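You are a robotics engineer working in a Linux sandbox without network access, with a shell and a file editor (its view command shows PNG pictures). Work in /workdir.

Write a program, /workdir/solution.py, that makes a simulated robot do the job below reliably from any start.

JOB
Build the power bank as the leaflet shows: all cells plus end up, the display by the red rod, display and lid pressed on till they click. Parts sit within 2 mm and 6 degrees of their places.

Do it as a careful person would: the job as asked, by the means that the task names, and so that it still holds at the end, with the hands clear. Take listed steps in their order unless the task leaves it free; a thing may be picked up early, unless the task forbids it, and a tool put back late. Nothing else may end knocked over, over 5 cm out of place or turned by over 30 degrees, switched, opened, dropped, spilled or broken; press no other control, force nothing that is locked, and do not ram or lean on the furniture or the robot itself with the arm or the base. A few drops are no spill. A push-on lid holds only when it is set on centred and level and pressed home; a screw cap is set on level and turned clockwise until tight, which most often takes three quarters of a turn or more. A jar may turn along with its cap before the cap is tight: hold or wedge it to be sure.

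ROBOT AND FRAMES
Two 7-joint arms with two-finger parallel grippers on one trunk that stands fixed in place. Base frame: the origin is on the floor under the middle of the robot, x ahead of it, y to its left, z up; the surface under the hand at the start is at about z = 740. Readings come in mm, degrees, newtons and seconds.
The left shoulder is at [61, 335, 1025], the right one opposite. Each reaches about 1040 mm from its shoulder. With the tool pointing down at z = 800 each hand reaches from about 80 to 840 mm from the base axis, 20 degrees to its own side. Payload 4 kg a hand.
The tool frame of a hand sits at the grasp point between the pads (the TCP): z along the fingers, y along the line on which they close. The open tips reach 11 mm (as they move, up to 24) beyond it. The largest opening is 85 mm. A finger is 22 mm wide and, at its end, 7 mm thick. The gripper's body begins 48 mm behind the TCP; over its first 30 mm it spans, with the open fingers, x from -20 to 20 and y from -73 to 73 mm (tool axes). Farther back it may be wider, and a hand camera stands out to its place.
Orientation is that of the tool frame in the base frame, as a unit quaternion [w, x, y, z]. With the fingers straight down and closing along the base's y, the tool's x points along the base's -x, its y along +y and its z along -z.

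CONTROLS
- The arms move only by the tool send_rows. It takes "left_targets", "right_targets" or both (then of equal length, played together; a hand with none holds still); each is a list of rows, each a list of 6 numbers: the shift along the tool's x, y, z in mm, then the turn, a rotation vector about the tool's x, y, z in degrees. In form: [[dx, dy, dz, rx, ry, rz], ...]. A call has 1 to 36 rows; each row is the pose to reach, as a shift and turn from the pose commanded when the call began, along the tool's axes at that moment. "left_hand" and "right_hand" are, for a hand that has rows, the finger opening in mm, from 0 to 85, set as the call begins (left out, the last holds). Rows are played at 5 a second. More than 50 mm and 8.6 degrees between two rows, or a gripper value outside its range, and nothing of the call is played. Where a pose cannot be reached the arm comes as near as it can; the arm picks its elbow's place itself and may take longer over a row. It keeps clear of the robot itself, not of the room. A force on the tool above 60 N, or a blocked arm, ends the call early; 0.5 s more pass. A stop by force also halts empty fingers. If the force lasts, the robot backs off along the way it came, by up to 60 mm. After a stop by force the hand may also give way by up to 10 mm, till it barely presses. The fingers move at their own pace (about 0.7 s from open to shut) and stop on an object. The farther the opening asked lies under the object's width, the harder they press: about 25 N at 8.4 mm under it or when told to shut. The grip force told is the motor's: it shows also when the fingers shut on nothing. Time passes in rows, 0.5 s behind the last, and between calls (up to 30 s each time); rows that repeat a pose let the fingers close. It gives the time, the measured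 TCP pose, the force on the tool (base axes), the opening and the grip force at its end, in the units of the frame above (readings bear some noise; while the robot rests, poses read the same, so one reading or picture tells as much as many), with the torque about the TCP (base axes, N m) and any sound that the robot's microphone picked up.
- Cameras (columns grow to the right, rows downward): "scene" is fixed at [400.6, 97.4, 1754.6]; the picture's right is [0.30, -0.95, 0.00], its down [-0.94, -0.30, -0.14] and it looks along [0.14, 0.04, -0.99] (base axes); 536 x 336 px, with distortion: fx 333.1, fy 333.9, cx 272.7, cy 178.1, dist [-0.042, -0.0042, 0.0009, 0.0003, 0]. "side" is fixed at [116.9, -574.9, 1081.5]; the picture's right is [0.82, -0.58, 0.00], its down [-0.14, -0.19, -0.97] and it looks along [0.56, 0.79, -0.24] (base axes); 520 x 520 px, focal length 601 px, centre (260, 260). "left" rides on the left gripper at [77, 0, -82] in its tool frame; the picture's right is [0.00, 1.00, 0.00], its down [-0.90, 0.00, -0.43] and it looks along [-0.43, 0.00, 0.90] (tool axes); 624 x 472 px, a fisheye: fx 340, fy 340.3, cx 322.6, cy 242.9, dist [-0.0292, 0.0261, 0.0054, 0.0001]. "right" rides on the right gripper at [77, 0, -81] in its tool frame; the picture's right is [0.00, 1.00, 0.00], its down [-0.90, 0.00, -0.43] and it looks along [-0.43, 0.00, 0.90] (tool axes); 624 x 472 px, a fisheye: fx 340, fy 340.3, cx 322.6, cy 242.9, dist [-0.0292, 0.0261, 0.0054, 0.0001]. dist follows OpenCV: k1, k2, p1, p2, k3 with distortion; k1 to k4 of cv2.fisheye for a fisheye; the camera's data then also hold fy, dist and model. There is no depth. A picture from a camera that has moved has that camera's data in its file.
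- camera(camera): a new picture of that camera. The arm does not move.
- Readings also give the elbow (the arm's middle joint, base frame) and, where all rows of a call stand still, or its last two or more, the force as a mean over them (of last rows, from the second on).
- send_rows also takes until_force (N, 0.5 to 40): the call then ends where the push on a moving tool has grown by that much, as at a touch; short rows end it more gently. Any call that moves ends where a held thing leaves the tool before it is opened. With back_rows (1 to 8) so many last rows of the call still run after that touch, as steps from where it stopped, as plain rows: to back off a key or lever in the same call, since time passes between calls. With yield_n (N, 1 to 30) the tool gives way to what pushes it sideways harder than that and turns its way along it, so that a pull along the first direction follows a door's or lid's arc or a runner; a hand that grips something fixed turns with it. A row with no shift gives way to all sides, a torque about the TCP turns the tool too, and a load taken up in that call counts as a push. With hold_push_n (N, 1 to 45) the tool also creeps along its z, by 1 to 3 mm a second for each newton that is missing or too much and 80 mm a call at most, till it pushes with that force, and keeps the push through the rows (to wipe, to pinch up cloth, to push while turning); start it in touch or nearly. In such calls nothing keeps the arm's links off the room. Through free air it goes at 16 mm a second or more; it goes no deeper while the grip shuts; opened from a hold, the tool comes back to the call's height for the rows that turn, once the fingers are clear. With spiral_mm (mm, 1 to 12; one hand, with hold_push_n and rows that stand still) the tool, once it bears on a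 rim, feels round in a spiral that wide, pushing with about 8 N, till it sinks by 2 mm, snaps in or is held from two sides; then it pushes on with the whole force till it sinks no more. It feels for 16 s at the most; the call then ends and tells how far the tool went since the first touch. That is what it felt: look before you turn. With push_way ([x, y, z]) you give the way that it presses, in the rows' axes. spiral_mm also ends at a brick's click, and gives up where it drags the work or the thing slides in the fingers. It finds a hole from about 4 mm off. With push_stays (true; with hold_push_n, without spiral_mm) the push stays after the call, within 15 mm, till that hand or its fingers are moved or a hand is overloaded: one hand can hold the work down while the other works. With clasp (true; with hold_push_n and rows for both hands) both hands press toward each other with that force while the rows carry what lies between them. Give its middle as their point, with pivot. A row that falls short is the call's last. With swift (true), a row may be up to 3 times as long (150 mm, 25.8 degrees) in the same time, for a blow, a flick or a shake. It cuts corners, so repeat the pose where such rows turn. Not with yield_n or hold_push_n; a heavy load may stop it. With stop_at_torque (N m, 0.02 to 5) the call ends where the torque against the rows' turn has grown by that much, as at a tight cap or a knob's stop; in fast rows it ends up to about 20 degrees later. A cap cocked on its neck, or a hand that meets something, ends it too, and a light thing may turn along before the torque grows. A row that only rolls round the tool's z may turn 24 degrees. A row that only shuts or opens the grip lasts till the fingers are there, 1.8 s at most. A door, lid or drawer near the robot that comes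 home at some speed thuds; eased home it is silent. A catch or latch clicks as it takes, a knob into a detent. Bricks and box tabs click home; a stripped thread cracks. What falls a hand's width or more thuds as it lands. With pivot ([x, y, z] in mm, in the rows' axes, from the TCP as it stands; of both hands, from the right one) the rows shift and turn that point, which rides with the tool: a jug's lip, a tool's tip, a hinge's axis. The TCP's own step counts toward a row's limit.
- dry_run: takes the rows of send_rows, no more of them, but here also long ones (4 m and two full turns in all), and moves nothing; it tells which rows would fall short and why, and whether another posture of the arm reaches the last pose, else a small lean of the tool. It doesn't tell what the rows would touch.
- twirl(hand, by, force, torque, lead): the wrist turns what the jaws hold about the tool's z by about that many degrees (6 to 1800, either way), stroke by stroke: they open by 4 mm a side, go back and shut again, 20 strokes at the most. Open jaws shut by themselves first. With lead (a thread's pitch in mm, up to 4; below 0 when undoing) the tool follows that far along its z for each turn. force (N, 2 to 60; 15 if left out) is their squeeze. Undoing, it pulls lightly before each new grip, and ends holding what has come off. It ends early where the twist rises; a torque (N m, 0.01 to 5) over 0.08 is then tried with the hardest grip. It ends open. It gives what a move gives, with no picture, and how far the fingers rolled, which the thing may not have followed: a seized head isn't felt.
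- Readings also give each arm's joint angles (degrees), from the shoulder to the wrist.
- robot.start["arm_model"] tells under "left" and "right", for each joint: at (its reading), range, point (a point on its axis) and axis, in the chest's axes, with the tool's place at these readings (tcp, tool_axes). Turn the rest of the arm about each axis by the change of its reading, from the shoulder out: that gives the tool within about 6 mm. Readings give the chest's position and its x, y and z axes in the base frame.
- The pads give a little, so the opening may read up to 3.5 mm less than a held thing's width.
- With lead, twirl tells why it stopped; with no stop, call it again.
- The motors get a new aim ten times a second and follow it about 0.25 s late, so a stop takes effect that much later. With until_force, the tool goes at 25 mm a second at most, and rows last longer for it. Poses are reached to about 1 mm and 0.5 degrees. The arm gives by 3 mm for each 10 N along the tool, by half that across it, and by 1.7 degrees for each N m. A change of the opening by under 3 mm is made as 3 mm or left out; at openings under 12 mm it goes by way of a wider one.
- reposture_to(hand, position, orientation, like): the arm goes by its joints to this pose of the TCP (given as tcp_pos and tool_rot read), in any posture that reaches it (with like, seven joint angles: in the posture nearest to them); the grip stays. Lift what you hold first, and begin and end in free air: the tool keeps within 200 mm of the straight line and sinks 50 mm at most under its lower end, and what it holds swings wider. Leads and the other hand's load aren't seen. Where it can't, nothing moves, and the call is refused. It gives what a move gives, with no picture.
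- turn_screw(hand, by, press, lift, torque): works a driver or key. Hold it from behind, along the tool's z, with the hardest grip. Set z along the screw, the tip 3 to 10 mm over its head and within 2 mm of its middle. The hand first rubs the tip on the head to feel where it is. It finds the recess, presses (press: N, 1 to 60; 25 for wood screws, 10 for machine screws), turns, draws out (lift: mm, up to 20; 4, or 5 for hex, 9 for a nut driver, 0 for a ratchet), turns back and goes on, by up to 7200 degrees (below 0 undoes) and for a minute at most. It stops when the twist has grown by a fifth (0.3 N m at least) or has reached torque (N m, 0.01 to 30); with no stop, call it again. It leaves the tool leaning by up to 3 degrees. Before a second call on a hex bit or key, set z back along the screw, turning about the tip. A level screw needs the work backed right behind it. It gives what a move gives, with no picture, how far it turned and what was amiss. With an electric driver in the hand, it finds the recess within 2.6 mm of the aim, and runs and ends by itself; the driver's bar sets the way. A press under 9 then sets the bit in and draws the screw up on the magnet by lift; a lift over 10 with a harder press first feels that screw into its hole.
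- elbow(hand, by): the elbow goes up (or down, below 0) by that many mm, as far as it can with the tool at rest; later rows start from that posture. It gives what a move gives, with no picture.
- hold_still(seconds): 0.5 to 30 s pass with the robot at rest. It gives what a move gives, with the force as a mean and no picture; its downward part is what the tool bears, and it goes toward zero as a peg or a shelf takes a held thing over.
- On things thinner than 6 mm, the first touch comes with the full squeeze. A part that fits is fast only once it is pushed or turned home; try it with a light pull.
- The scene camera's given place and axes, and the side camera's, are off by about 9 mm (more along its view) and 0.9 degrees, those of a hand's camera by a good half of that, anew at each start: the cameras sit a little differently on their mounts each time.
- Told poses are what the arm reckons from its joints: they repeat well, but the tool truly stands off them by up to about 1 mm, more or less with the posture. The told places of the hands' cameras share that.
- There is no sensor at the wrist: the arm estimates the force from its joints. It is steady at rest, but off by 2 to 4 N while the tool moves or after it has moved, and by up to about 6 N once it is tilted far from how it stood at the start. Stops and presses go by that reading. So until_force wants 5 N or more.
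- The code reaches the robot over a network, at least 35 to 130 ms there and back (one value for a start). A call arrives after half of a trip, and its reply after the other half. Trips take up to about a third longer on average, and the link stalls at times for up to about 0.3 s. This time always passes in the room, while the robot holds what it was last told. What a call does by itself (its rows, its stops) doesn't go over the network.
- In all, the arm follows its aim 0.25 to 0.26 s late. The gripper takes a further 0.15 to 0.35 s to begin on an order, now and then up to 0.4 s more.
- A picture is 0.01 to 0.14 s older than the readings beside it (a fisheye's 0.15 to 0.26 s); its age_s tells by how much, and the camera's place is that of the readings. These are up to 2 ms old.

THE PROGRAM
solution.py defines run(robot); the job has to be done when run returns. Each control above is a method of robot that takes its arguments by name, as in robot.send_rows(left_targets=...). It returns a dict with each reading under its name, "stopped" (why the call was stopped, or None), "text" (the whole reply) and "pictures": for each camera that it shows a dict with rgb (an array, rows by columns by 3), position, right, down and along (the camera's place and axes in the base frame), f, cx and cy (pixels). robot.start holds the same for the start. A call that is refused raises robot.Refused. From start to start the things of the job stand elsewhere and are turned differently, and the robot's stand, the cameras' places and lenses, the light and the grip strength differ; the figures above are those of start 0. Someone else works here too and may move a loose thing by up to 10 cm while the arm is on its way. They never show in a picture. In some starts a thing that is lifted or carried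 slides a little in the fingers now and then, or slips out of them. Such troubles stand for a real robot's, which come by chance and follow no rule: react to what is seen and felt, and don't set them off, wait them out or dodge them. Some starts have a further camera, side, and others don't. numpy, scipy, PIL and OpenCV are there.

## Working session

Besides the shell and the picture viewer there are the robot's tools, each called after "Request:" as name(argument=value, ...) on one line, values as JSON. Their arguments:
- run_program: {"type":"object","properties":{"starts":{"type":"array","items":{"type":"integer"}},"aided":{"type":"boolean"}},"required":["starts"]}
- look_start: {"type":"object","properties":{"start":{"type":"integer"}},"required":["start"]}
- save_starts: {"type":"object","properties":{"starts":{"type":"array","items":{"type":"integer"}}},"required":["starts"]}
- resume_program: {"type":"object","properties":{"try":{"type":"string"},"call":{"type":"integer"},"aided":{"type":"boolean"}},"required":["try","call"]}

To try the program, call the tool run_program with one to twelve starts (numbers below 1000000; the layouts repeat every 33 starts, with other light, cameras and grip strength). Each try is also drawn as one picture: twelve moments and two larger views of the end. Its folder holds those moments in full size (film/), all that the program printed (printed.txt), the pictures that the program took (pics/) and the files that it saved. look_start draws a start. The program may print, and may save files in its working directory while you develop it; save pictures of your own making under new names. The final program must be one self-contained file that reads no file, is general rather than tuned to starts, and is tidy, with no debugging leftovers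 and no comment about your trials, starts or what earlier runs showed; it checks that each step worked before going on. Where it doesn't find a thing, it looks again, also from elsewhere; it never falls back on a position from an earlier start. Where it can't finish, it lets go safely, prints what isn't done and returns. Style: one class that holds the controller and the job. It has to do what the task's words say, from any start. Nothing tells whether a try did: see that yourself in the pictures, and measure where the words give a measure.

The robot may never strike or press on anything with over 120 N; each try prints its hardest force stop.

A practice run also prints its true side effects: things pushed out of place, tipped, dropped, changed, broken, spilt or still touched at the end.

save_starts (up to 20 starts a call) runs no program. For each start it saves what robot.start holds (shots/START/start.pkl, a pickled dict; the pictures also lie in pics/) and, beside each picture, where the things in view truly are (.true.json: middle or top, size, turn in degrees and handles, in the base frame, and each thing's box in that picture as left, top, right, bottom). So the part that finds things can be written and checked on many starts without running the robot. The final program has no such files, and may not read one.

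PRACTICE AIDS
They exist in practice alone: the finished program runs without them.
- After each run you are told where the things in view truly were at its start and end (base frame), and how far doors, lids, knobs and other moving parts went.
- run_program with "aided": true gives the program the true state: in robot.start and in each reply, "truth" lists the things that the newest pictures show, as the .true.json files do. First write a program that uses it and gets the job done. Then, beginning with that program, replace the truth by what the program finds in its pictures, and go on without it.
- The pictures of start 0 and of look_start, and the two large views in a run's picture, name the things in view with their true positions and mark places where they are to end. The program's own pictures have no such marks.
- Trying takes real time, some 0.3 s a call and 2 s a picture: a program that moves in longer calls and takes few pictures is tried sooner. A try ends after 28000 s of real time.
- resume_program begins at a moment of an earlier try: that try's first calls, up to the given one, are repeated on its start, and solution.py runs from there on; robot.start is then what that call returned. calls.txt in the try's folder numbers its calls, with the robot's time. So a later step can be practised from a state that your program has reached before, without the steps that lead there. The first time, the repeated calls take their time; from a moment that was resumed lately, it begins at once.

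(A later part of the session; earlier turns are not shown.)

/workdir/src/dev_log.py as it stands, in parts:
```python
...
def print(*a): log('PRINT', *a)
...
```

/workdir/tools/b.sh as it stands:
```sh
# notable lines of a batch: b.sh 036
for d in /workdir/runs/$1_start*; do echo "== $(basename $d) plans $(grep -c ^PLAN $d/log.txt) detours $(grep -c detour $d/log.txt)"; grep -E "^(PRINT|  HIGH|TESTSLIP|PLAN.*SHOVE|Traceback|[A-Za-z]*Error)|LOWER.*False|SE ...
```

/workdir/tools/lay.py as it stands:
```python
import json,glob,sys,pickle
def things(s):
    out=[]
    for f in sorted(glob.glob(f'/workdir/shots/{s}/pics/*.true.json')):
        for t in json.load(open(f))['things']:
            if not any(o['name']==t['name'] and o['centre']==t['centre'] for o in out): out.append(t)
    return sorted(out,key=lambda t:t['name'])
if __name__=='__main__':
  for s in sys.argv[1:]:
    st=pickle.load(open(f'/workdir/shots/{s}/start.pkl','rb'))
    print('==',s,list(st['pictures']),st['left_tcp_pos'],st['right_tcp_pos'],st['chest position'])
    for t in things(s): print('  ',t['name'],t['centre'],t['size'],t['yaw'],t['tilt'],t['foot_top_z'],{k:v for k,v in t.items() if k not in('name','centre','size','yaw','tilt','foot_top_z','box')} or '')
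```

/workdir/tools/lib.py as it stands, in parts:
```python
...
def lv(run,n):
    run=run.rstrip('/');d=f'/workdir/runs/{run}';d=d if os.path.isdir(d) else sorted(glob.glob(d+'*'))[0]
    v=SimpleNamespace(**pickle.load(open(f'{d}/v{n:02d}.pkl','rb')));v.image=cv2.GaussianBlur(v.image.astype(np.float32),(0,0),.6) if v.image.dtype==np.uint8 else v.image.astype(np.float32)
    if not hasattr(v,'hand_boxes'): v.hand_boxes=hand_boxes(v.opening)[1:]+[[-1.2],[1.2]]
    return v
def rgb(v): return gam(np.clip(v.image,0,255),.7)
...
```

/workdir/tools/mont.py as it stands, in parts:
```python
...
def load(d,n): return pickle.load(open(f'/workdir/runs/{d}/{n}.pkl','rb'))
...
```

Request:
run_program(starts=[498,499,500,501,502,503,504,505,506,507,508,509])

```text
start 498: the program ran to its end; ended at 1078 s after 587 calls; force stops 0; side effects: none; picture: runs/054_start498/film.png
truly, at the start (base frame, mm): green spring board middle [680.0, -85.0, 755.0], turned -90.0 degrees; tall grey cell holder middle [640.0, 345.0, 755.0], turned -90.0 degrees; purple cell middle [440.0, -71.0, 772.0], turned 81.0 degrees; purple cell middle [510.0, -85.0, 778.0], turned -90.0 degrees; purple cell middle [510.0, -140.0, 778.0], turned -90.0 degrees; purple cell middle [568.0, -1.0, 778.0], turned 71.0 degrees; purple cell middle [565.0, -85.0, 778.0], turned -90.0 degrees; purple cell middle [565.0, -140.0, 778.0], turned -90.0 degrees; white cell holder middle [586.0, 433.0, 752.0], turned 92.0 degrees; blue control board middle [623.0, -85.0, 760.0], turned -90.0 degrees; orange button middle [750.0, -192.0, 751.0], turned 34.0 degrees; aluminium sleeve middle [698.0, 280.0, 790.0], turned 106.0 degrees; charge display middle [733.0, -115.0, 750.0],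 turned -90.0 degrees; black port lid middle [493.0, 450.0, 750.0], turned 130.0 degrees; black end cap middle [570.0, 130.0, 795.0], turned -90.0 degrees; green job board middle [625.0, 130.0, 759.0], turned -90.0 degrees
truly, at the end (base frame, mm): green spring board middle [570.0, 129.0, 763.0], turned -90.0 degrees; tall grey cell holder middle [570.0, 129.0, 771.0], turned -90.0 degrees; purple cell middle [570.0, 182.0, 798.0], turned -129.0 degrees; purple cell middle [570.0, 78.0, 798.0], turned 60.0 degrees; purple cell middle [570.0, 140.0, 798.0], turned 60.0 degrees; purple cell middle [570.0, 98.0, 798.0], turned -139.0 degrees; purple cell middle [570.0, 119.0, 798.0], turned 60.0 degrees; purple cell middle [570.0, 160.0, 798.0], turned 60.0 degrees; white cell holder middle [570.0, 130.0, 827.0], turned 90.0 degrees; blue control board middle [570.0, 130.0, 839.0], turned -90.0 degrees; orange button middle [570.0, 118.0, 844.0], turned -95.0 degrees; aluminium sleeve middle [570.0, 130.0, 801.0], turned 90.0 degrees; charge display middle [570.0, 88.0, 842.0], turned -90.0 degrees; black port lid middle [570.0, 130.0, 843.0], turned -90.0 degrees; white usb lead middle [487.0, 603.0, 742.0]; white wide usb plug middle [466.0, 698.0, 744.0], turned 0.0 degrees

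start 499: the program ran to its end; ended at 930 s after 498 calls; force stops 0; side effects: none; picture: runs/054_start499/film.png
truly, at the start (base frame, mm): green spring board middle [680.0, 15.0, 755.0], turned -90.0 degrees; tall grey cell holder middle [640.0, 445.0, 755.0], turned -90.0 degrees; purple cell middle [430.0, 61.0, 749.0], turned 92.0 degrees; purple cell middle [533.0, 32.0, 778.0], turned -6.0 degrees; purple cell middle [541.0, -93.0, 778.0], turned -104.0 degrees; purple cell middle [565.0, 70.0, 778.0], turned -90.0 degrees; purple cell middle [565.0, 15.0, 778.0], turned -90.0 degrees; purple cell middle [565.0, -40.0, 778.0], turned -90.0 degrees; white cell holder middle [580.0, 445.0, 752.0], turned -90.0 degrees; blue control board middle [701.0, 195.0, 753.0], turned 87.0 degrees; orange button middle [640.0, 210.0, 751.0], turned -103.0 degrees; aluminium sleeve middle [729.0, 430.0, 790.0], turned 116.0 degrees; charge display middle [733.0, -15.0, 750.0], turned -90.0 degrees; black port lid middle [475.0, 510.0, 750.0], turned -21.0 degrees; black end cap middle [570.0, 230.0, 795.0], turned -90.0 degrees; green job board middle [625.0, 230.0, 759.0], turned -90.0 degrees
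truly, at the end (base frame, mm): green spring board middle [571.0, 230.0, 763.0], turned -90.0 degrees; tall grey cell holder middle [570.0, 230.0, 771.0], turned -90.0 degrees; purple cell middle [571.0, 178.0, 798.0], turned -34.0 degrees; purple cell middle [571.0, 261.0, 798.0], turned 145.0 degrees; purple cell middle [571.0, 240.0, 798.0], turned 46.0 degrees; purple cell middle [570.0, 282.0, 798.0], turned -90.0 degrees; purple cell middle [571.0, 198.0, 798.0], turned 59.0 degrees; purple cell middle [571.0, 220.0, 798.0], turned 60.0 degrees; white cell holder middle [570.0, 230.0, 827.0], turned -90.0 degrees; blue control board middle [570.0, 230.0, 839.0], turned -90.0 degrees; orange button middle [570.0, 218.0, 844.0], turned -26.0 degrees; aluminium sleeve middle [570.0, 230.0, 801.0], turned 90.0 degrees; charge display middle [570.0, 188.0, 842.0], turned -90.0 degrees; black port lid middle [570.0, 230.0, 843.0], turned -90.0 degrees; black end cap middle [570.0, 230.0, 795.0], turned -90.0 degrees; white usb lead middle [487.0, 703.0, 742.0]

start 500: the program ran to its end; ended at 1109 s after 586 calls; force stops 0; side effects: none; picture: runs/054_start500/film.png
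truly, at the start (base frame, mm): green spring board middle [730.0, -35.0, 755.0], turned -90.0 degrees; tall grey cell holder middle [690.0, 395.0, 755.0], turned -90.0 degrees; purple cell middle [505.0, 10.0, 772.0], turned -25.0 degrees; purple cell middle [560.0, -35.0, 778.0], turned -90.0 degrees; purple cell middle [581.0, -156.0, 778.0], turned 157.0 degrees; purple cell middle [615.0, 20.0, 778.0], turned -90.0 degrees; purple cell middle [615.0, -35.0, 778.0], turned -90.0 degrees; purple cell middle [615.0, -90.0, 778.0], turned -90.0 degrees; white cell holder middle [623.0, 449.0, 752.0], turned 89.0 degrees; blue control board middle [703.0, -179.0, 751.0], turned -42.0 degrees; orange button middle [739.0, 156.0, 751.0], turned 5.0 degrees; aluminium sleeve middle [736.0, 381.0, 790.0], turned -96.0 degrees; charge display middle [783.0, -65.0, 750.0], turned -90.0 degrees; black port lid middle [526.0, 420.0, 750.0], turned 105.0 degrees; black end cap middle [620.0, 180.0, 795.0], turned -90.0 degrees; green job board middle [675.0, 180.0, 759.0], turned -90.0 degrees
truly, at the end (base frame, mm): green spring board middle [620.0, 180.0, 763.0], turned -90.0 degrees; tall grey cell holder middle [621.0, 180.0, 771.0], turned -90.0 degrees; purple cell middle [621.0, 149.0, 798.0], turned -116.0 degrees; purple cell middle [620.0, 233.0, 798.0], turned -15.0 degrees; purple cell middle [621.0, 128.0, 798.0], turned -128.0 degrees; purple cell middle [621.0, 191.0, 798.0], turned 60.0 degrees; purple cell middle [621.0, 170.0, 798.0], turned 59.0 degrees; purple cell middle [620.0, 212.0, 798.0], turned 60.0 degrees; white cell holder middle [620.0, 180.0, 827.0], turned 90.0 degrees; blue control board middle [620.0, 181.0, 839.0], turned -90.0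 degrees; orange button middle [620.0, 169.0, 844.0], turned -128.0 degrees; aluminium sleeve middle [737.0, 176.0, 760.0], turned -92.0 degrees; charge display middle [620.0, 139.0, 842.0], turned -90.0 degrees; black port lid middle [526.0, 420.0, 750.0], turned 105.0 degrees; white usb lead middle [537.0, 653.0, 742.0]; black end cap middle [620.0, 181.0, 795.0], turned -90.0 degrees

start 501: the program ran to its end; ended at 846 s after 447 calls; force stops 0; side effects: none; picture: runs/054_start501/film.png
truly, at the start (base frame, mm): green spring board middle [680.0, -85.0, 755.0], turned -90.0 degrees; tall grey cell holder middle [719.0, 274.0, 755.0], turned 45.0 degrees; purple cell middle [519.0, -9.0, 778.0], turned 46.0 degrees; purple cell middle [519.0, -118.0, 778.0], turned -67.0 degrees; purple cell middle [424.0, -201.0, 772.0], turned 88.0 degrees; purple cell middle [565.0, -30.0, 778.0], turned -90.0 degrees; purple cell middle [565.0, -85.0, 778.0], turned -90.0 degrees; purple cell middle [565.0, -140.0, 778.0], turned -90.0 degrees; white cell holder middle [580.0, 345.0, 752.0], turned -90.0 degrees; blue control board middle [613.0, 38.0, 753.0], turned 93.0 degrees; orange button middle [751.0, 99.0, 751.0], turned 64.0 degrees; aluminium sleeve middle [761.0, 391.0, 790.0], turned 17.0 degrees; charge display middle [733.0, -115.0, 750.0], turned -90.0 degrees; black port lid middle [474.0, 354.0, 750.0], turned 24.0 degrees; black end cap middle [570.0, 130.0, 795.0], turned -90.0 degrees; green job board middle [625.0, 130.0, 759.0], turned -90.0 degrees
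truly, at the end (base frame, mm): green spring board middle [570.0, 130.0, 763.0], turned -90.0 degrees; tall grey cell holder middle [571.0, 130.0, 771.0], turned -90.0 degrees; purple cell middle [571.0, 99.0, 798.0], turned -164.0 degrees; purple cell middle [571.0, 78.0, 798.0], turned 83.0 degrees; purple cell middle [571.0, 120.0, 798.0], turned -122.0 degrees; purple cell middle [570.0, 141.0, 798.0], turned 60.0 degrees; purple cell middle [571.0, 161.0, 798.0], turned 60.0 degrees; purple cell middle [571.0, 182.0, 798.0], turned 60.0 degrees; white cell holder middle [570.0, 130.0, 827.0], turned -90.0 degrees; blue control board middle [570.0, 130.0, 839.0], turned -90.0 degrees; orange button middle [571.0, 118.0, 844.0], turned 153.0 degrees; aluminium sleeve middle [570.0, 130.0, 801.0], turned 90.0 degrees; charge display middle [570.0, 88.0, 842.0], turned -90.0 degrees; black port lid middle [570.0, 130.0, 843.0], turned -90.0 degrees; white usb lead middle [487.0, 603.0, 742.0]; white wide usb plug middle [466.0, 698.0, 744.0], turned 0.0 degrees

start 502: the program ran to its end; ended at 898 s after 495 calls; force stops 0; side effects: none; picture: runs/054_start502/film.png
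truly, at the start (base frame, mm): green spring board middle [730.0, -85.0, 755.0], turned -90.0 degrees; tall grey cell holder middle [690.0, 345.0, 755.0], turned -90.0 degrees; purple cell middle [576.0, 3.0, 778.0], turned 99.0 degrees; purple cell middle [560.0, -85.0, 778.0], turned -90.0 degrees; purple cell middle [560.0, -140.0, 778.0], turned -90.0 degrees; purple cell middle [615.0, -30.0, 778.0], turned -90.0 degrees; purple cell middle [615.0, -85.0, 778.0], turned -90.0 degrees; purple cell middle [615.0, -140.0, 778.0], turned -90.0 degrees; white cell holder middle [630.0, 345.0, 752.0], turned -90.0 degrees; blue control board middle [736.0, 76.0, 753.0], turned 52.0 degrees; orange button middle [676.0, -229.0, 745.0], turned -138.0 degrees; aluminium sleeve middle [679.0, 235.0, 790.0], turned -1.0 degrees; charge display middle [813.0, -144.0, 750.0], turned 5.0 degrees; black port lid middle [521.0, 404.0, 750.0], turned 21.0 degrees; black end cap middle [620.0, 130.0, 795.0], turned -90.0 degrees; green job board middle [675.0, 130.0, 759.0], turned -90.0 degrees
truly, at the end (base frame, mm): green spring board middle [620.0, 130.0, 763.0], turned -90.0 degrees; tall grey cell holder middle [621.0, 130.0, 771.0], turned -90.0 degrees; purple cell middle [621.0, 162.0, 798.0], turned -111.0 degrees; purple cell middle [621.0, 120.0, 798.0], turned 60.0 degrees; purple cell middle [621.0, 182.0, 798.0], turned 60.0 degrees; purple cell middle [620.0, 141.0, 798.0], turned 60.0 degrees; purple cell middle [621.0, 99.0, 798.0], turned 60.0 degrees; purple cell middle [621.0, 78.0, 798.0], turned 90.0 degrees; white cell holder middle [621.0, 130.0, 827.0], turned -90.0 degrees; blue control board middle [621.0, 130.0, 839.0], turned -90.0 degrees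; orange button middle [620.0, 118.0, 844.0], turned 57.0 degrees; aluminium sleeve middle [620.0, 130.0, 801.0], turned 90.0 degrees; charge display middle [621.0, 88.0, 842.0], turned -90.0 degrees; black port lid middle [620.0, 130.0, 843.0], turned -90.0 degrees; white usb lead middle [537.0, 603.0, 742.0]; white wide usb plug middle [516.0, 698.0, 744.0], turned 0.0 degrees

start 503: the program ran to its end; ended at 14 s after 4 calls; force stops 0; side effects: none; picture: runs/054_start503/film.png
truly, at the start (base frame, mm): green spring board middle [680.0, -85.0, 755.0], turned -90.0 degrees; tall grey cell holder middle [600.0, 421.0, 755.0], turned 118.0 degrees; purple cell middle [527.0, 15.0, 778.0], turned 160.0 degrees; purple cell middle [510.0, -85.0, 778.0], turned -90.0 degrees; purple cell middle [546.0, -208.0, 778.0], turned -8.0 degrees; purple cell middle [565.0, -30.0, 778.0], turned -90.0 degrees; purple cell middle [565.0, -85.0, 778.0], turned -90.0 degrees; purple cell middle [565.0, -140.0, 778.0], turned -90.0 degrees; white cell holder middle [729.0, 411.0, 752.0], turned -52.0 degrees; blue control board middle [789.0, -191.0, 752.0], turned 156.0 degrees; orange button middle [630.0, 82.0, 751.0], turned -175.0 degrees; aluminium sleeve middle [408.0, 410.0, 754.0], turned 92.0 degrees; charge display middle [733.0, -115.0, 750.0], turned -90.0 degrees; black port lid middle [517.0, 345.0, 750.0], turned -90.0 degrees; black end cap middle [570.0, 130.0, 795.0], turned -90.0 degrees; green job board middle [625.0, 130.0, 759.0], turned -90.0 degrees
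truly, at the end (base frame, mm): green spring board middle [680.0, -85.0, 755.0], turned -90.0 degrees; tall grey cell holder middle [600.0, 421.0, 755.0], turned 118.0 degrees; purple cell middle [527.0, 15.0, 778.0], turned 160.0 degrees; purple cell middle [510.0, -85.0, 778.0], turned -90.0 degrees; purple cell middle [546.0, -208.0, 778.0], turned -8.0 degrees; purple cell middle [565.0, -30.0, 778.0], turned -90.0 degrees; purple cell middle [565.0, -85.0, 778.0], turned -90.0 degrees; purple cell middle [565.0, -140.0, 778.0], turned -90.0 degrees; white cell holder middle [729.0, 411.0, 752.0], turned -52.0 degrees; blue control board middle [789.0, -191.0, 752.0], turned 156.0 degrees; orange button middle [630.0, 82.0, 751.0], turned -175.0 degrees; aluminium sleeve middle [408.0, 410.0, 754.0], turned 92.0 degrees; charge display middle [733.0, -115.0, 750.0], turned -90.0 degrees; black port lid middle [517.0, 345.0, 750.0], turned -90.0 degrees; black end cap middle [570.0, 130.0, 795.0], turned -90.0 degrees; green job board middle [625.0, 130.0, 759.0], turned -90.0 degrees

start 504: the program ran to its end; ended at 847 s after 471 calls; force stops 0; side effects: none; picture: runs/054_start504/film.png
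truly, at the start (base frame, mm): green spring board middle [730.0, -35.0, 755.0], turned -90.0 degrees; tall grey cell holder middle [693.0, 281.0, 755.0], turned -102.0 degrees; purple cell middle [576.0, 73.0, 778.0], turned 142.0 degrees; purple cell middle [560.0, -35.0, 778.0], turned -90.0 degrees; purple cell middle [567.0, -116.0, 778.0], turned -97.0 degrees; purple cell middle [615.0, 20.0, 778.0], turned -90.0 degrees; purple cell middle [615.0, -35.0, 778.0], turned -90.0 degrees; purple cell middle [615.0, -90.0, 778.0], turned -90.0 degrees; white cell holder middle [630.0, 395.0, 752.0], turned -90.0 degrees; blue control board middle [659.0, -171.0, 751.0], turned -16.0 degrees; orange button middle [680.0, 120.0, 751.0], turned 23.0 degrees; aluminium sleeve middle [732.0, 439.0, 790.0], turned 28.0 degrees; charge display middle [783.0, -65.0, 750.0], turned -90.0 degrees; black port lid middle [527.0, 444.0, 750.0], turned -74.0 degrees; black end cap middle [620.0, 180.0, 795.0], turned -90.0 degrees; green job board middle [675.0, 180.0, 759.0], turned -90.0 degrees
truly, at the end (base frame, mm): green spring board middle [620.0, 180.0, 763.0], turned -90.0 degrees; tall grey cell holder middle [620.0, 180.0, 771.0], turned 90.0 degrees; purple cell middle [620.0, 169.0, 798.0], turned -143.0 degrees; purple cell middle [620.0, 128.0, 798.0], turned 60.0 degrees; purple cell middle [620.0, 149.0, 798.0], turned 53.0 degrees; purple cell middle [620.0, 232.0, 798.0], turned 60.0 degrees; purple cell middle [620.0, 190.0, 798.0], turned 60.0 degrees; purple cell middle [620.0, 211.0, 798.0], turned 60.0 degrees; white cell holder middle [620.0, 180.0, 827.0], turned -90.0 degrees; blue control board middle [621.0, 180.0, 839.0], turned -90.0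 degrees; orange button middle [620.0, 168.0, 844.0], turned 112.0 degrees; aluminium sleeve middle [620.0, 180.0, 801.0], turned 90.0 degrees; charge display middle [621.0, 138.0, 842.0], turned -90.0 degrees; black port lid middle [620.0, 180.0, 843.0], turned -90.0 degrees; white usb lead middle [537.0, 653.0, 742.0]; black end cap middle [620.0, 180.0, 795.0], turned -90.0 degrees

start 505: the program ran to its end; ended at 960 s after 501 calls; force stops 0; side effects: none; picture: runs/054_start505/film.png
truly, at the start (base frame, mm): green spring board middle [680.0, -85.0, 755.0], turned -90.0 degrees; tall grey cell holder middle [755.0, 283.0, 755.0], turned 106.0 degrees; purple cell middle [447.0, -94.0, 772.0], turned 162.0 degrees; purple cell middle [517.0, -64.0, 778.0], turned 7.0 degrees; purple cell middle [510.0, -140.0, 778.0], turned -90.0 degrees; purple cell middle [565.0, -30.0, 778.0], turned -90.0 degrees; purple cell middle [565.0, -85.0, 778.0], turned -90.0 degrees; purple cell middle [565.0, -140.0, 778.0], turned -90.0 degrees; white cell holder middle [580.0, 345.0, 752.0], turned -90.0 degrees; blue control board middle [633.0, 99.0, 753.0], turned 73.0 degrees; orange button middle [612.0, -228.0, 745.0], turned -134.0 degrees; aluminium sleeve middle [618.0, 235.0, 790.0], turned -1.0 degrees; charge display middle [755.0, -131.0, 750.0], turned 44.0 degrees; black port lid middle [459.0, 401.0, 750.0], turned 137.0 degrees; black end cap middle [570.0, 130.0, 795.0], turned -90.0 degrees; green job board middle [625.0, 130.0, 759.0], turned -90.0 degrees
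truly, at the end (base frame, mm): green spring board middle [570.0, 130.0, 763.0], turned -90.0 degrees; tall grey cell holder middle [571.0, 130.0, 771.0], turned -90.0 degrees; purple cell middle [571.0, 141.0, 798.0], turned -48.0 degrees; purple cell middle [570.0, 120.0, 798.0], turned 157.0 degrees; purple cell middle [570.0, 182.0, 798.0], turned 60.0 degrees; purple cell middle [571.0, 99.0, 798.0], turned 60.0 degrees; purple cell middle [571.0, 162.0, 798.0], turned 60.0 degrees; purple cell middle [571.0, 79.0, 798.0], turned 60.0 degrees; white cell holder middle [570.0, 130.0, 827.0], turned -90.0 degrees; blue control board middle [570.0, 130.0, 839.0], turned -90.0 degrees; orange button middle [570.0, 118.0, 844.0], turned -134.0 degrees; aluminium sleeve middle [571.0, 130.0, 801.0], turned 90.0 degrees; charge display middle [570.0, 88.0, 842.0], turned -90.0 degrees; black port lid middle [570.0, 130.0, 843.0], turned -90.0 degrees; white usb lead middle [487.0, 603.0, 742.0]; white wide usb plug middle [466.0, 698.0, 744.0], turned 0.0 degrees

start 506: the program ran to its end; ended at 996 s after 544 calls; force stops 0; side effects: none; picture: runs/054_start506/film.png
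truly, at the start (base frame, mm): green spring board middle [680.0, -85.0, 755.0], turned -90.0 degrees; tall grey cell holder middle [673.0, 225.0, 755.0], turned 179.0 degrees; purple cell middle [541.0, 29.0, 778.0], turned -165.0 degrees; purple cell middle [515.0, -62.0, 778.0], turned 118.0 degrees; purple cell middle [510.0, -140.0, 778.0], turned -90.0 degrees; purple cell middle [565.0, -30.0, 778.0], turned -90.0 degrees; purple cell middle [565.0, -85.0, 778.0], turned -90.0 degrees; purple cell middle [565.0, -140.0, 778.0], turned -90.0 degrees; white cell holder middle [582.0, 388.0, 752.0], turned -95.0 degrees; blue control board middle [629.0, -149.0, 758.0], turned -85.0 degrees; orange button middle [776.0, -197.0, 751.0], turned 139.0 degrees; aluminium sleeve middle [673.0, 403.0, 790.0], turned 113.0 degrees; charge display middle [733.0, -115.0, 750.0], turned -90.0 degrees; black port lid middle [476.0, 357.0, 750.0], turned 117.0 degrees; black end cap middle [570.0, 130.0, 795.0], turned -90.0 degrees; green job board middle [625.0, 130.0, 759.0], turned -90.0 degrees
truly, at the end (base frame, mm): green spring board middle [570.0, 130.0, 763.0], turned -90.0 degrees; tall grey cell holder middle [571.0, 130.0, 771.0], turned -90.0 degrees; purple cell middle [570.0, 182.0, 798.0], turned -90.0 degrees; purple cell middle [571.0, 119.0, 798.0], turned -92.0 degrees; purple cell middle [571.0, 140.0, 798.0], turned 60.0 degrees; purple cell middle [571.0, 77.0, 798.0], turned -146.0 degrees; purple cell middle [571.0, 98.0, 798.0], turned 57.0 degrees; purple cell middle [571.0, 161.0, 798.0], turned 58.0 degrees; white cell holder middle [571.0, 130.0, 827.0], turned -90.0 degrees; blue control board middle [570.0, 130.0, 839.0], turned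 -90.0 degrees; orange button middle [570.0, 118.0, 844.0], turned -72.0 degrees; aluminium sleeve middle [570.0, 130.0, 801.0], turned 90.0 degrees; charge display middle [570.0, 88.0, 842.0], turned -90.0 degrees; black port lid middle [570.0, 130.0, 843.0], turned -90.0 degrees; white usb lead middle [487.0, 603.0, 742.0]; white wide usb plug middle [466.0, 698.0, 744.0], turned 0.0 degrees

start 507: the program ran to its end; ended at 974 s after 521 calls; force stops 0; side effects: none; picture: runs/054_start507/film.png
truly, at the start (base frame, mm): green spring board middle [730.0, -35.0, 755.0], turned -90.0 degrees; tall grey cell holder middle [697.0, 436.0, 755.0], turned 66.0 degrees; purple cell middle [490.0, 56.0, 772.0], turned 75.0 degrees; purple cell middle [581.0, -10.0, 778.0], turned -36.0 degrees; purple cell middle [530.0, -66.0, 778.0], turned 80.0 degrees; purple cell middle [615.0, 20.0, 778.0], turned -90.0 degrees; purple cell middle [615.0, -35.0, 778.0], turned -90.0 degrees; purple cell middle [615.0, -90.0, 778.0], turned -90.0 degrees; white cell holder middle [630.0, 395.0, 752.0], turned -90.0 degrees; blue control board middle [688.0, 150.0, 753.0], turned -95.0 degrees; orange button middle [716.0, 167.0, 751.0], turned -130.0 degrees; aluminium sleeve middle [776.0, 337.0, 790.0], turned 94.0 degrees; charge display middle [783.0, -65.0, 750.0], turned -90.0 degrees; black port lid middle [582.0, 495.0, 750.0], turned 93.0 degrees; black end cap middle [620.0, 180.0, 795.0], turned -90.0 degrees; green job board middle [675.0, 180.0, 759.0], turned -90.0 degrees
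truly, at the end (base frame, mm): green spring board middle [620.0, 180.0, 763.0], turned -90.0 degrees; tall grey cell holder middle [621.0, 180.0, 771.0], turned -90.0 degrees; purple cell middle [621.0, 149.0, 798.0], turned -135.0 degrees; purple cell middle [621.0, 170.0, 798.0], turned 114.0 degrees; purple cell middle [621.0, 211.0, 798.0], turned -130.0 degrees; purple cell middle [621.0, 190.0, 798.0], turned -90.0 degrees; purple cell middle [621.0, 129.0, 798.0], turned 60.0 degrees; purple cell middle [620.0, 232.0, 798.0], turned 60.0 degrees; white cell holder middle [621.0, 180.0, 827.0], turned -90.0 degrees; blue control board middle [621.0, 180.0, 839.0], turned -90.0 degrees; orange button middle [621.0, 168.0, 844.0], turned 20.0 degrees; aluminium sleeve middle [621.0, 180.0, 801.0], turned -90.0 degrees; charge display middle [621.0, 138.0, 842.0], turned -90.0 degrees; black port lid middle [620.0, 180.0, 843.0], turned -90.0 degrees; white usb lead middle [537.0, 653.0, 742.0]; black end cap middle [620.0, 180.0, 795.0], turned -90.0 degrees

start 508: the program ran to its end; ended at 977 s after 544 calls; force stops 0; side effects: none; picture: runs/054_start508/film.png
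truly, at the start (base frame, mm): green spring board middle [730.0, -135.0, 755.0], turned -90.0 degrees; tall grey cell holder middle [690.0, 295.0, 755.0], turned -90.0 degrees; purple cell middle [491.0, -122.0, 772.0], turned 47.0 degrees; purple cell middle [560.0, -135.0, 778.0], turned -90.0 degrees; purple cell middle [545.0, -223.0, 778.0], turned 161.0 degrees; purple cell middle [601.0, -100.0, 778.0], turned 11.0 degrees; purple cell middle [615.0, -135.0, 778.0], turned -90.0 degrees; purple cell middle [615.0, -190.0, 778.0], turned -90.0 degrees; white cell holder middle [625.0, 236.0, 752.0], turned -115.0 degrees; blue control board middle [811.0, -61.0, 753.0], turned -92.0 degrees; orange button middle [640.0, -230.0, 751.0], turned 7.0 degrees; aluminium sleeve middle [778.0, 370.0, 790.0], turned 51.0 degrees; charge display middle [768.0, -190.0, 750.0], turned -118.0 degrees; black port lid middle [533.0, 387.0, 750.0], turned 47.0 degrees; black end cap middle [620.0, 80.0, 795.0], turned -90.0 degrees; green job board middle [675.0, 80.0, 759.0], turned -90.0 degrees
truly, at the end (base frame, mm): green spring board middle [621.0, 80.0, 763.0], turned -90.0 degrees; tall grey cell holder middle [621.0, 80.0, 771.0], turned 90.0 degrees; purple cell middle [621.0, 110.0, 798.0], turned -169.0 degrees; purple cell middle [621.0, 90.0, 798.0], turned -15.0 degrees; purple cell middle [621.0, 70.0, 798.0], turned -49.0 degrees; purple cell middle [621.0, 131.0, 798.0], turned 161.0 degrees; purple cell middle [621.0, 28.0, 798.0], turned -98.0 degrees; purple cell middle [621.0, 49.0, 798.0], turned 60.0 degrees; white cell holder middle [621.0, 80.0, 827.0], turned -90.0 degrees; blue control board middle [621.0, 80.0, 839.0], turned -90.0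 degrees; orange button middle [621.0, 68.0, 844.0], turned 158.0 degrees; aluminium sleeve middle [621.0, 79.0, 801.0], turned 90.0 degrees; charge display middle [621.0, 38.0, 842.0], turned -90.0 degrees; black port lid middle [620.0, 80.0, 843.0], turned -90.0 degrees; white usb lead middle [537.0, 553.0, 742.0]; white wide usb plug middle [516.0, 647.0, 744.0], turned 0.0 degrees

start 509: the program ran to its end; ended at 832 s after 449 calls; force stops 0; side effects: none; picture: runs/054_start509/film.png
truly, at the start (base frame, mm): green spring board middle [680.0, -85.0, 755.0], turned -90.0 degrees; tall grey cell holder middle [640.0, 345.0, 755.0], turned -90.0 degrees; purple cell middle [439.0, -47.0, 772.0], turned -47.0 degrees; purple cell middle [527.0, -99.0, 778.0], turned -153.0 degrees; purple cell middle [543.0, -195.0, 778.0], turned 101.0 degrees; purple cell middle [565.0, -30.0, 778.0], turned -90.0 degrees; purple cell middle [565.0, -85.0, 778.0], turned -90.0 degrees; purple cell middle [565.0, -140.0, 778.0], turned -90.0 degrees; white cell holder middle [580.0, 345.0, 752.0], turned -90.0 degrees; blue control board middle [751.0, -8.0, 753.0], turned 104.0 degrees; orange button middle [714.0, 29.0, 751.0], turned 117.0 degrees; aluminium sleeve middle [751.0, 377.0, 790.0], turned -79.0 degrees; charge display middle [733.0, -115.0, 750.0], turned -90.0 degrees; black port lid middle [458.0, 405.0, 750.0], turned 36.0 degrees; black end cap middle [570.0, 130.0, 795.0], turned -90.0 degrees; green job board middle [625.0, 130.0, 759.0], turned -90.0 degrees
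truly, at the end (base frame, mm): green spring board middle [570.0, 130.0, 763.0], turned -90.0 degrees; tall grey cell holder middle [570.0, 131.0, 771.0], turned -90.0 degrees; purple cell middle [570.0, 99.0, 798.0], turned 103.0 degrees; purple cell middle [570.0, 141.0, 798.0], turned -3.0 degrees; purple cell middle [570.0, 79.0, 798.0], turned -109.0 degrees; purple cell middle [570.0, 161.0, 798.0], turned 60.0 degrees; purple cell middle [570.0, 182.0, 798.0], turned 135.0 degrees; purple cell middle [570.0, 120.0, 798.0], turned -90.0 degrees; white cell holder middle [570.0, 130.0, 827.0], turned -90.0 degrees; blue control board middle [570.0, 131.0, 839.0], turned -90.0 degrees; orange button middle [570.0, 119.0, 844.0], turned -168.0 degrees; aluminium sleeve middle [570.0, 131.0, 801.0], turned -90.0 degrees; charge display middle [570.0, 89.0, 842.0], turned -91.0 degrees; black port lid middle [570.0, 130.0, 843.0], turned -90.0 degrees; white usb lead middle [487.0, 603.0, 742.0]; white wide usb plug middle [466.0, 698.0, 744.0], turned 0.0 degrees
```

```bash
cd /workdir; bash tools/b.sh 054 150 22; cat runs/054_start503/log.txt | cut -c1-700; cat runs/054_start503/calls.txt
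```

```text
== 054_start498 plans 18 detours 0
      1   REVIEW display False [245.19 162.99 -10.43  -0.08   0.06  -0.03] sc 0.61 st 0.05
      1 PRINT Setback: the display slipped out of the fingers
      1 PRINT Setback: the button slipped out of the fingers
      1 PRINT Setback: the lid slipped out of the fingers
== 054_start499 plans 16 detours 2
== 054_start500 plans 20 detours 2
      1 PRINT Setback: the cell slipped out of the fingers
      1   mv l call 498 t 929 [  -0.1    54.91  194.38 -179.86] e [ 0.35 -0.31  0.06]   F [-0.6, 0.8, -1.5] o 16.8 thud load None
      1 PRINT Setback: the sleeve slipped out of the fingers
      3 PRINT Setback: there is no way to take the sleeve
      1 PRINT Not fitted: sleeve
      1 PRINT Not fitted: lid
== 054_start501 plans 14 detours 0
== 054_start502 plans 16 detours 1
      1   REVIEW control board False [ 53.98 116.06 -10.97 141.72   0.05   0.05] sc 0.86 st 0.02
== 054_start503 plans 0 detours 0
      1 SHORT clock: 2.8
      1 PRINT Setback: the right arm fell short
      1 SHORT clock: 13.9
      1 PRINT Setback: it found no way there; nothing moved
      1 PRINT Not fitted: spring board
      1 PRINT Not fitted: grey holder
      6 PRINT Not fitted: cell
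      1 PRINT Not fitted: white holder
      1 PRINT Not fitted: control board
      1 PRINT Not fitted: display
      1 PRINT Not fitted: button
      1 PRINT Not fitted: sleeve
      1 PRINT Not fitted: lid
== 054_start504 plans 15 detours 1
== 054_start505 plans 17 detours 2
      1 SHORT clock: 617.7
      1 PRINT Setback: the left arm fell short
== 054_start506 plans 17 detours 2
      1 PRINT Setback: the cell slipped out of the fingers
== 054_start507 plans 17 detours 3
      1   SEATED cell False
      1   SEATED sleeve False
== 054_start508 plans 16 detours 1
      1 PRINT Setback: the cell slipped out of the fingers
      2   FELT lid False
== 054_start509 plans 14 detours 0
SHORT clock: 2.8
left_tcp_pos: [523.4, 146.6, 993.5]
left_tool_rot: [0.0, -0.002, 1.0, 0.0]
left_wrist_force: [-0.4, -0.3, 1.1]
left_torque: [0.03, -0.05, -0.05]
left_opening: 85.1
left_grip_force: 0.1
left_joint angles: [-0.9, 33.3, -38.6, 78.1, 20.7, 75.6, 141.7]
left_elbow: [287.1, 340.0, 1379.0]
right_tcp_pos: [457.8, -372.7, 1007.0]
right_tool_rot: [0.0, -0.481, 0.877, 0.001]
right_wrist_force: [0.5, -0.4, -0.1]
right_torque: [-0.03, 0.03, -0.01]
right_opening: 85.1
right_grip_force: 0.0
right_joint angles: [-44.6, 71.1, -121.4, 95.3, 65.4, 117.4, 175.3]
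right_elbow: [330.9, -619.0, 1166.0]
rig
  mv r call 2 t 10 [ 458.2  -373.    250.9    -5.27] e [113.19 -57.71  -6.93]    F [1.4, 1.4, -1.0] o 85.1  load None
PRINT Setback: the right arm fell short
SHORT clock: 13.9
left_tcp_pos: [523.3, 146.6, 993.5]
left_tool_rot: [0.0, -0.002, 1.0, 0.0]
left_wrist_force: [-0.6, 0.9, 0.4]
left_torque: [-0.06, -0.07, -0.1]
left_opening: 85.1
left_grip_force: 0.0
left_joint angles: [-0.9, 33.3, -38.6, 78.1, 20.7, 75.6, 141.7]
left_elbow: [287.1, 340.0, 1379.0]
right_tcp_pos: [456.3, -372.5, 1261.8]
right_tool_rot: [0.001, 0.999, -0.05, 0.0]
right_wrist_force: [1.5, 0.5, -0.1]
right_torque: [-0.19, 0.38, -0.06]
right_opening: 85.1
right_grip_force: 0.1
right_joint angles: [-175.4, -17.4, -154.5, 46.1, -8.3, 117.8, 10.3]
right_elbow: [186.9, -301.9, 1425.0]
righ
  mv r call 4 t 14 [ 456.3  -372.5  -251.2    -5.73] e [-164.49 -133.93  348.62]    F [1.5, 0.5, -0.1] o 85.1  load None
PRINT Setback: it found no way there; nothing moved
PRINT Not fitted: spring board
PRINT Not fitted: grey holder
PRINT Not fitted: cell
PRINT Not fitted: cell
PRINT Not fitted: cell
PRINT Not fitted: cell
PRINT Not fitted: cell
PRINT Not fitted: cell
PRINT Not fitted: white holder
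PRINT Not fitted: control board
PRINT Not fitted: display
PRINT Not fitted: button
PRINT Not fitted: sleeve
PRINT Not fitted: lid
1 2.8 s send_rows
2 10.4 s reposture_to
3 13.9 s send_rows
```

```bash
cd /workdir; n=$(grep -n "^PLAN 12" runs/054_start500/log.txt | head -1 | cut -d: -f1); tail -n +$n runs/054_start500/log.txt | grep -v "^    [a-z ]* \(True\|False\)" | cut -c1-185 | head -120
```

```text
PLAN 12 sleeve call 473 ('sleeve', 'left', (0, 0, 0, 0), 0, 'cost 0.0', 'direct') 0s
  view 98 t 889
    fit sleeve sc 0.65 n 598 pose [-89.96 134.74 -10.93   0.04  -0.14  -0.2 ] d [-0.03 -0.29 -0.43 -0.2  -0.14 -0.45]
    fit sleeve sc 0.67 n 592 pose [-87.72 135.09 -10.66   0.04  -1.51   0.02] d [ 2.21  0.04 -0.19  0.16 -1.32 -0.45]
  REVIEW sleeve True [-87.72 135.09 -10.66   0.04  -1.51   0.02] sc 0.67 st 0.02
  mv l call 478 t 893 [ -90.32  134.64  113.58 -179.86] e [ 0.32 -0.41  0.15] 9   F [-0.2, 0.9, 0.7] o 43.7  load None
  view 99 t 894
    fit sleeve sc 0.64 n 590 pose [-85.02 135.19 -10.66   0.36  -3.24   0.02] d [ 2.69  0.1  -0.08  0.01 -1.73  0.32]
  view 100 t 895
    fit sleeve sc 0.58 n 602 pose [-87.96 134.51 -11.12   0.07   0.06  -0.33] d [-0.24 -0.58 -0.62 -0.33  0.06  0.04]
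    fit sleeve sc 0.60 n 598 pose [-88.73 134.49 -11.85   0.07  -0.88  -0.34] d [-1.05 -0.6  -1.17 -0.37  0.63  0.03]
  REVIEW sleeve True [-88.73 134.49 -11.85   0.07  -0.88  -0.34] sc 0.60 st 0.01
PLAN 12 sleeve call 482 ('sleeve', 'left', (0, 0, 0, 0), 0, 'cost 0.0', 'direct') 0s
  mv l call 484 t 902 [-89.82 134.94 134.08  -0.03] e [0.24 0.07 0.35]    F [-1.7, 0.3, -0.3] o 84.8  load None
  view 101 t 903
    fit sleeve sc 0.68 n 591 pose [-92.19 135.63 -10.74   0.02   1.25   0.28] d [-3.46  1.14 -0.24  0.28  1.25 -0.05]
    fit sleeve sc 0.73 n 588 pose [-92.47 136.14 -12.73   0.03   1.46   0.63] d [-3.75  1.66 -0.81  0.98  2.34 -0.05]
  REVIEW sleeve True [-92.47 136.14 -12.73   0.03   1.46   0.63] sc 0.73 st 0.02
  mv l call 488 t 907 [-90.22 135.34 111.78   0.14] e [ 0.03 -0.16  0.05] 9   F [-0.7, 0.9, 0.3] o 42.8  load None
  view 102 t 908
    fit sleeve sc 0.58 n 598 pose [-92.46 135.95 -12.79   0.04   1.37   0.62] d [ 0.01 -0.18 -0.06 -0.01 -0.1   0.02]
  mv l call 491 t 910 [-90.62 135.04  73.48   0.14] e [-0.36  0.15  0.56] 9   F [-1.0, 0.8, -1.0] o 42.8  load None
  mv l call 492 t 912 [-90.52 135.14  74.08   0.14] e [-0.27  0.04 -0.04]    F [-0.9, 1.0, -1.0] o 29.2  load None
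  mv l call 493 t 914 [-90.52 135.14  74.08   0.14] e [-0.27  0.04 -0.04]    F [-0.9, 0.7, -1.0] o 29.2  load None
  view 103 t 915
    fit sleeve sc 0.53 n 460 pose [ -91.76  136.17  -12.15 -179.92   -0.99   -0.54] d [-0.84 -0.02  0.6   0.14  0.57 -0.03]
    fit sleeve sc 0.51 n 458 pose [-93.51 136.06 -12.25 179.92  -1.1   -0.51] d [-0.09  0.09  0.46  0.16  0.46 -0.18]
    fit sleeve sc 0.49 n 462 pose [-90.74 136.13 -12.27 179.94  -1.11  -0.56] d [-0.86  0.02  0.5   0.11  0.46 -0.16]
  HAND sleeve [-0.84 -0.02  0.6   0.14  0.57 -0.03] 
  mv l call 498 t 929 [  -0.1    54.91  194.38 -179.86] e [ 0.35 -0.31  0.06]  STOP stopped in row 17 (left hand): the held thing left the tool; the commanded pose is now the measured o
PRINT Setback: the sleeve slipped out of the fingers
  mv l call 499 t 930 [  -0.1    55.11  194.78 -179.86] e [-0.01  0.2  -0.4 ]    F [-0.2, 0.9, -1.7] o 26.9  load None
  mv l call 501 t 932 [  -0.     54.91  244.88 -179.86] e [-0.1 -0.  -0.2]    F [-0.3, -0.3, -2.3] o 26.9  load None
  view 104 t 938
  view 105 t 942
  view 106 t 945
  view 107 t 949
  view 108 t 957
  view 109 t 960
  view 110 t 964
  view 111 t 968
    fit lid sc 0.64 n 1573 pose [-240.01  -94.76  -10.26 -165.01   -0.1    -0.03] d [ 0.36 -0.19  0.24 -0.03 -0.1   0.04]
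    fit lid sc 0.51 n 1573 pose [-240.05  -94.76  -10.33   15.01    0.05    0.06] d [-0.39  0.2   0.17  0.06  0.05  0.06]
    fit lid sc 0.64 n 1573 pose [-239.99  -94.77  -10.3  -165.03   -0.17   -0.01] d [ 0.34 -0.18  0.31 -0.03 -0.07  0.02]
STOCK 14s
PLAN 12 sleeve call 526 None 0s
PRINT Setback: there is no way to take the sleeve
  mv r call 527 t 983 [ 122.57 -101.63  204.43  130.25] e [-0.01  0.07  0.25]    F [-2.1, 1.5, -0.8] o 85.3  load None
  mv r call 529 t 985 [ 122.37 -101.83  255.03  130.25] e [-0.09 -0.33 -0.27]    F [-0.8, 0.6, -1.4] o 85.3  load None
  view 112 t 988
  view 113 t 992
  view 114 t 995
  view 115 t 999
  view 116 t 1007
  view 117 t 1010
  view 118 t 1014
  view 119 t 1018
STOCK 24s
PLAN 12 sleeve call 554 None 0s
PRINT Setback: there is no way to take the sleeve
  mv l call 555 t 1043 [-104.05 -109.43  205.18   83.87] e [ 0.16 -0.27 -0.14]    F [-0.1, 2.8, -0.8] o 85.3  load None
  mv l call 557 t 1046 [-103.55 -109.13  255.48   83.87] e [ 0.43  0.29 -0.3 ]    F [-1.2, 1.4, -2.6] o 85.3  load None
  view 120 t 1049
  view 121 t 1052
  view 122 t 1056
  view 123 t 1060
  view 124 t 1067
  view 125 t 1070
  view 126 t 1074
  view 127 t 1078
STOCK 25s
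PLAN 12 sleeve call 582 None 0s
PRINT Setback: there is no way to take the sleeve
  mv r call 583 t 1103 [ 122.57 -101.33  205.03  130.25] e [ 0.11  0.17 -0.06]    F [-0.2, 1.0, -0.4] o 85.3  load None
  mv r call 585 t 1106 [ 122.37 -101.03  255.63  130.25] e [ 0.36  0.09 -0.64]    F [-0.9, 1.2, -1.0] o 85.3  load None
PRINT Not fitted: sleeve
PRINT Not fitted: lid
```

```bash
cd /workdir; sed -n 1,60p src/p1_base.py; grep -A22 "^SHORT" runs/054_start505/log.txt | cut -c1-200; grep -B6 "^SHORT" runs/054_start505/log.txt | cut -c1-200
```

```text
"""Builds the power bank of the leaflet, part by part, guided by the hand cameras.

Poses are 4 x 4 matrices in mm. A part's frame has its origin in the middle of its
underside, z up and +x toward the end that belongs at the red rod.
"""
import functools
import itertools
from types import SimpleNamespace

import cv2
import numpy as np
from numpy.linalg import inv, norm
from scipy.ndimage import gaussian_filter, label, map_coordinates, maximum_filter1d
from scipy.optimize import least_squares, linprog
from scipy.spatial.transform import Rotation


# ---------------------------------------------------------------- poses

def frame(xyz=(0, 0, 0), yaw=0.0, pitch=0.0, roll=0.0):
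    pose = np.eye(4)
    pose[:3, :3] = Rotation.from_euler("ZYX", [yaw, pitch, roll], degrees=True).as_matrix()
    pose[:3, 3] = xyz
    return pose


def shift(x=0.0, y=0.0, z=0.0):
    pose = np.eye(4)
    pose[:3, 3] = x, y, z
    return pose


def from_row(row):
    """Pose of a shift and a rotation vector in degrees."""
    pose = shift(*row[:3])
    pose[:3, :3] = cv2.Rodrigues(np.radians(np.asarray(row[3:], float)))[0]
    return pose


def to_row(pose):
    return np.r_[pose[:3, 3], Rotation.from_matrix(pose[:3, :3]).as_rotvec(degrees=True)]


def apply(pose, points):
    return np.asarray(points, float) @ pose[:3, :3].T + pose[:3, 3]


def heading(pose):
    """Direction of a frame's x axis seen from above, robust to any lean of that axis."""
    return np.degrees(np.arctan2(-pose[0, 1], pose[1, 1]))


def lean(pose):
    return np.degrees(np.arccos(np.clip(abs(pose[2, 2]), 0, 1)))


def wrap(angle):
    return (angle + 180) % 360 - 180


SHORT clock: 617.7
left_tcp_pos: [636.5, 423.7, 890.6]
left_tool_rot: [-0.001, 0.918, 0.396, -0.002]
left_wrist_force: [1.8, -1.9, 0.9]
left_torque: [0.41, 0.23, -0.14]
left_opening: 84.8
left_grip_force: 0.0
left_joint angles: [20.6, 81.4, 111.7, 69.9, 91.1, -113.4, -175.5]
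left_elbow: [455.1, 196.0, 1081.7]
left hand out of reach, approached as far as the arm can: row 20 (row 20: joint 7 at its end (1 is at the shoulder); short by 1.0 mm and 10.0 degrees)
right_tcp_pos: [329.8, -417.5, 999.5]
right_tool_rot: [0.0, 1.0, -0.001, 0.0]
right_wrist_force: [0.1, 0.1, 0.0]
right_torque: [0.03, 0.1, -0.13
  mv l call 322 t 636 [-292.52   66.65  194.     98.75] e [  3.73  -4.86 -59.6 ]    F [0.7, -1.5, 0.8] o 84.8  load None
PRINT Setback: the left arm fell short
  mv l call 323 t 637 [-292.72   66.75  194.1    98.75] e [ 0.13 -0.18 -0.1 ]    F [0.7, -1.5, 0.8] o 84.8  load None
  mv l call 325 t 639 [-293.12   66.65  243.9    98.75] e [ 0.04 -0.25  0.3 ]    F [1.8, -2.0, 0.2] o 84.8  load None
PLAN 9 control board call 325 ('control board', 'left', (0, 0, 0, 0), 0, 'cost 0.0', 'direct') 0s
  view 68 t 645
    fit control board sc 0.79 n 401 pose [-260.35   99.48  -10.62   44.71    0.08    0.04] d [-0.62 -0.12 -0.12  0.04  0.08 -0.29]
    fit control board sc 0.63 n 401 pose [-260.4    99.49  -10.68 -135.25   -0.11    0.01] d [ 0.64  0.07 -0.18  0.01 -0.11 -0.25]
  REVIEW control board True [-260.35   99.48  -10.62   44.71    0.08    0.04] sc 0.79 st 0.00
  HAND control board [-0.09  0.05  0.05  0.03  0.09  0.01] 
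  mv l call 315 t 604 [-303.71   57.05   48.2    44.76] e [ 0.25 -0.64  0.26]    F [0.7, -0.5, 0.4] o 6.7  load [-260.02  100.37   19.24   44.7     0.24   -0.09]
  mv l call 316 t 606 [-303.91   56.15   28.4    44.89] e [-0.16 -0.15 -0.43] 9   F [-0.4, -0.3, 1.1] o 6.7  load [-260.27   99.53   -0.54   44.79    0.22   -0.13]
  mv l call 317 t 608 [-303.91   56.75   18.     44.76] e [ 0.57 -0.57 -0.55] 6   F [1.5, -0.1, 2.6] o 6.7  load [-260.22  100.07  -10.96   44.7     0.24   -0.09]
  mv l call 318 t 609 [-303.91   56.75   16.8    44.76] e [-0.28 -0.57  0.3 ]    F [1.5, -0.1, 0.9] o 16.8  load None
PLAN 9 control board call 320 ('control board', 'left', (0, 0, 0, 0), 0, 'cost 0.0', 'direct') 0s
SHORT clock: 617.7
```

Request:
save_starts(starts=[503])

```text
shots/503: start.pkl, pics/000_scene.true.json, pics/000_right.true.json, pics/000_left.true.json, pics/000_side.true.json
```

```bash
cd /workdir; cat tools/kin.py | head -70; python3 - <<'E'
import pickle,numpy as np,glob
np.set_printoptions(precision=1,suppress=True,linewidth=200)
for s in [503,0,8]:
    st=pickle.load(open(f'/workdir/shots/{s}/start.pkl','rb'))
    for h in ('left','right'): print(s,h,st[h+'_tcp_pos'],st[h+'_tool_rot'],st[h+'_joint angles'])
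print(st['arm_model']['right'])
A=np.array([[pickle.load(open(f,'rb'))[h+'_joint angles'] for h in ('left','right')] for f in glob.glob('/workdir/shots/*/start.pkl')])
print(A.min(0),A.max(0),sep='\n')
E
```

```text
import numpy as np
from scipy.spatial.transform import Rotation as Rot
class Arm:
    def __init__(s,m,chest):
        s.q0=np.radians(m['at']);s.P=np.array(m['point'])+chest;s.A=np.array(m['axis']);s.A/=np.linalg.norm(s.A,axis=1)[:,None]
        s.t=np.array(m['tcp'])+chest;u,_,v=np.linalg.svd(np.array(m['tool_axes']).T);s.R=u@v;s.lim=np.radians(m['range'])
    def fk(s,q):
        R=np.eye(3);t=np.zeros(3);P=[];A=[]
        Rs=Rot.from_rotvec(s.A*(q-s.q0)[:,None]).as_matrix()
        for i in range(7):
            P.append(R@s.P[i]+t);A.append(R@s.A[i])
            t=t+R@(s.P[i]-Rs[i]@s.P[i]);R=R@Rs[i]
        return R@s.t+t,R@s.R,np.array(P),np.array(A)
503 left [523.3, 146.6, 993.3] [0.0, -0.002, 1.0, 0.0] [-0.8, 33.3, -38.6, 78.1, 20.7, 75.7, 141.7]
503 right [518.9, -352.0, 1010.7] [0.001, -0.001, 1.0, 0.0] [-41.6, 39.3, -71.0, 83.7, 37.1, 83.0, 150.5]
0 left [440.3, 133.8, 1077.5] [0.0, -0.001, 1.0, 0.0] [9.1, 18.0, -25.5, 81.0, 7.7, 82.8, 145.5]
0 right [506.4, -197.4, 1003.8] [0.0, 0.0, 1.0, 0.0] [-14.0, 31.6, -50.2, 83.5, 24.5, 76.2, 142.2]
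8 left [444.6, 118.0, 1085.8] [0.0, 0.0, 1.0, 0.0] [8.9, 20.0, -29.4, 77.4, 9.7, 85.1, 142.3]
8 right [460.6, -289.6, 1069.9] [0.001, -0.001, 1.0, 0.001] [-42.8, 32.9, -81.9, 86.0, 32.5, 88.8, 141.7]
{'at': [-42.75, 32.88, -81.94, 85.99, 32.55, 88.85, 141.75], 'range': [[-175.0, 175.0], [-126.0, 126.0], [-175.0, 175.0], [2.0, 145.0], [-175.0, 175.0], [-117.0, 117.0], [-175.0, 175.0]], 'point': [[60.0, -330.0, -128.4], [56.4, -333.9, 0.0], [135.9, -416.2, 176.7], [216.5, -489.4, 356.8], [376.7, -356.0, 356.6], [459.7, -290.2, 354.8], [460.1, -289.8, 187.3]], 'axis': [[0.0, 0.0, 1.0], [0.6788, 0.7343, 0.0], [-0.3987, 0.3685, -0.8398], [-0.5153, 0.6674, 0.5376], [-0.7846, -0.6198, 0.0173], [-0.6199, 0.7847, -0.0004], [-0.0025, -0.0014, 1.0]], 'slides': [False, False, False, False, False, False, False], 'tcp': [460.4, -289.6, 45.3], 'tool_axes': [[-1.0, -0.0009, -0.0025], [-0.0009, 1.0, 0.0014], [0.0025, 0.0014, -1.0]]}
[[-37.   13.8 -71.1  74.7   7.2  70.5 135.3]
 [-43.1  14.8 -85.7  71.7  11.2  73.6 134.7]]
[[ 17.2  41.5 -21.5  91.2  37.1  87.6 160. ]
 [  3.5  39.3 -36.6  92.5  39.1  90.3 151. ]]
```

```bash
cd /workdir/tools; export OMP_NUM_THREADS=1 OPENBLAS_NUM_THREADS=1; cat > t500.py <<'E'
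from lib import *
from PIL import Image
ims=[cv2.resize(rgb(lv('054_start500',n)),(468,354)) for n in (98,101,103,104,107,108)]
Image.fromarray(np.vstack([np.hstack(ims[:3]),np.hstack(ims[3:6])]).astype(np.uint8)).save('/tmp/a.png')
E
python3 t500.py; grep "^CAL" ../runs/054_start500/log.txt
```

```text
CAL left [620.29 179.98 756.62 -90.3    0.     0.  ] [ 0.91 -0.19 -1.16 -0.15  0.18 -0.78]
CAL right [619.31 180.45 755.97 -89.9    0.     0.  ] [-3.76 -0.82 -1.95 -0.47 -0.33  0.59]
```

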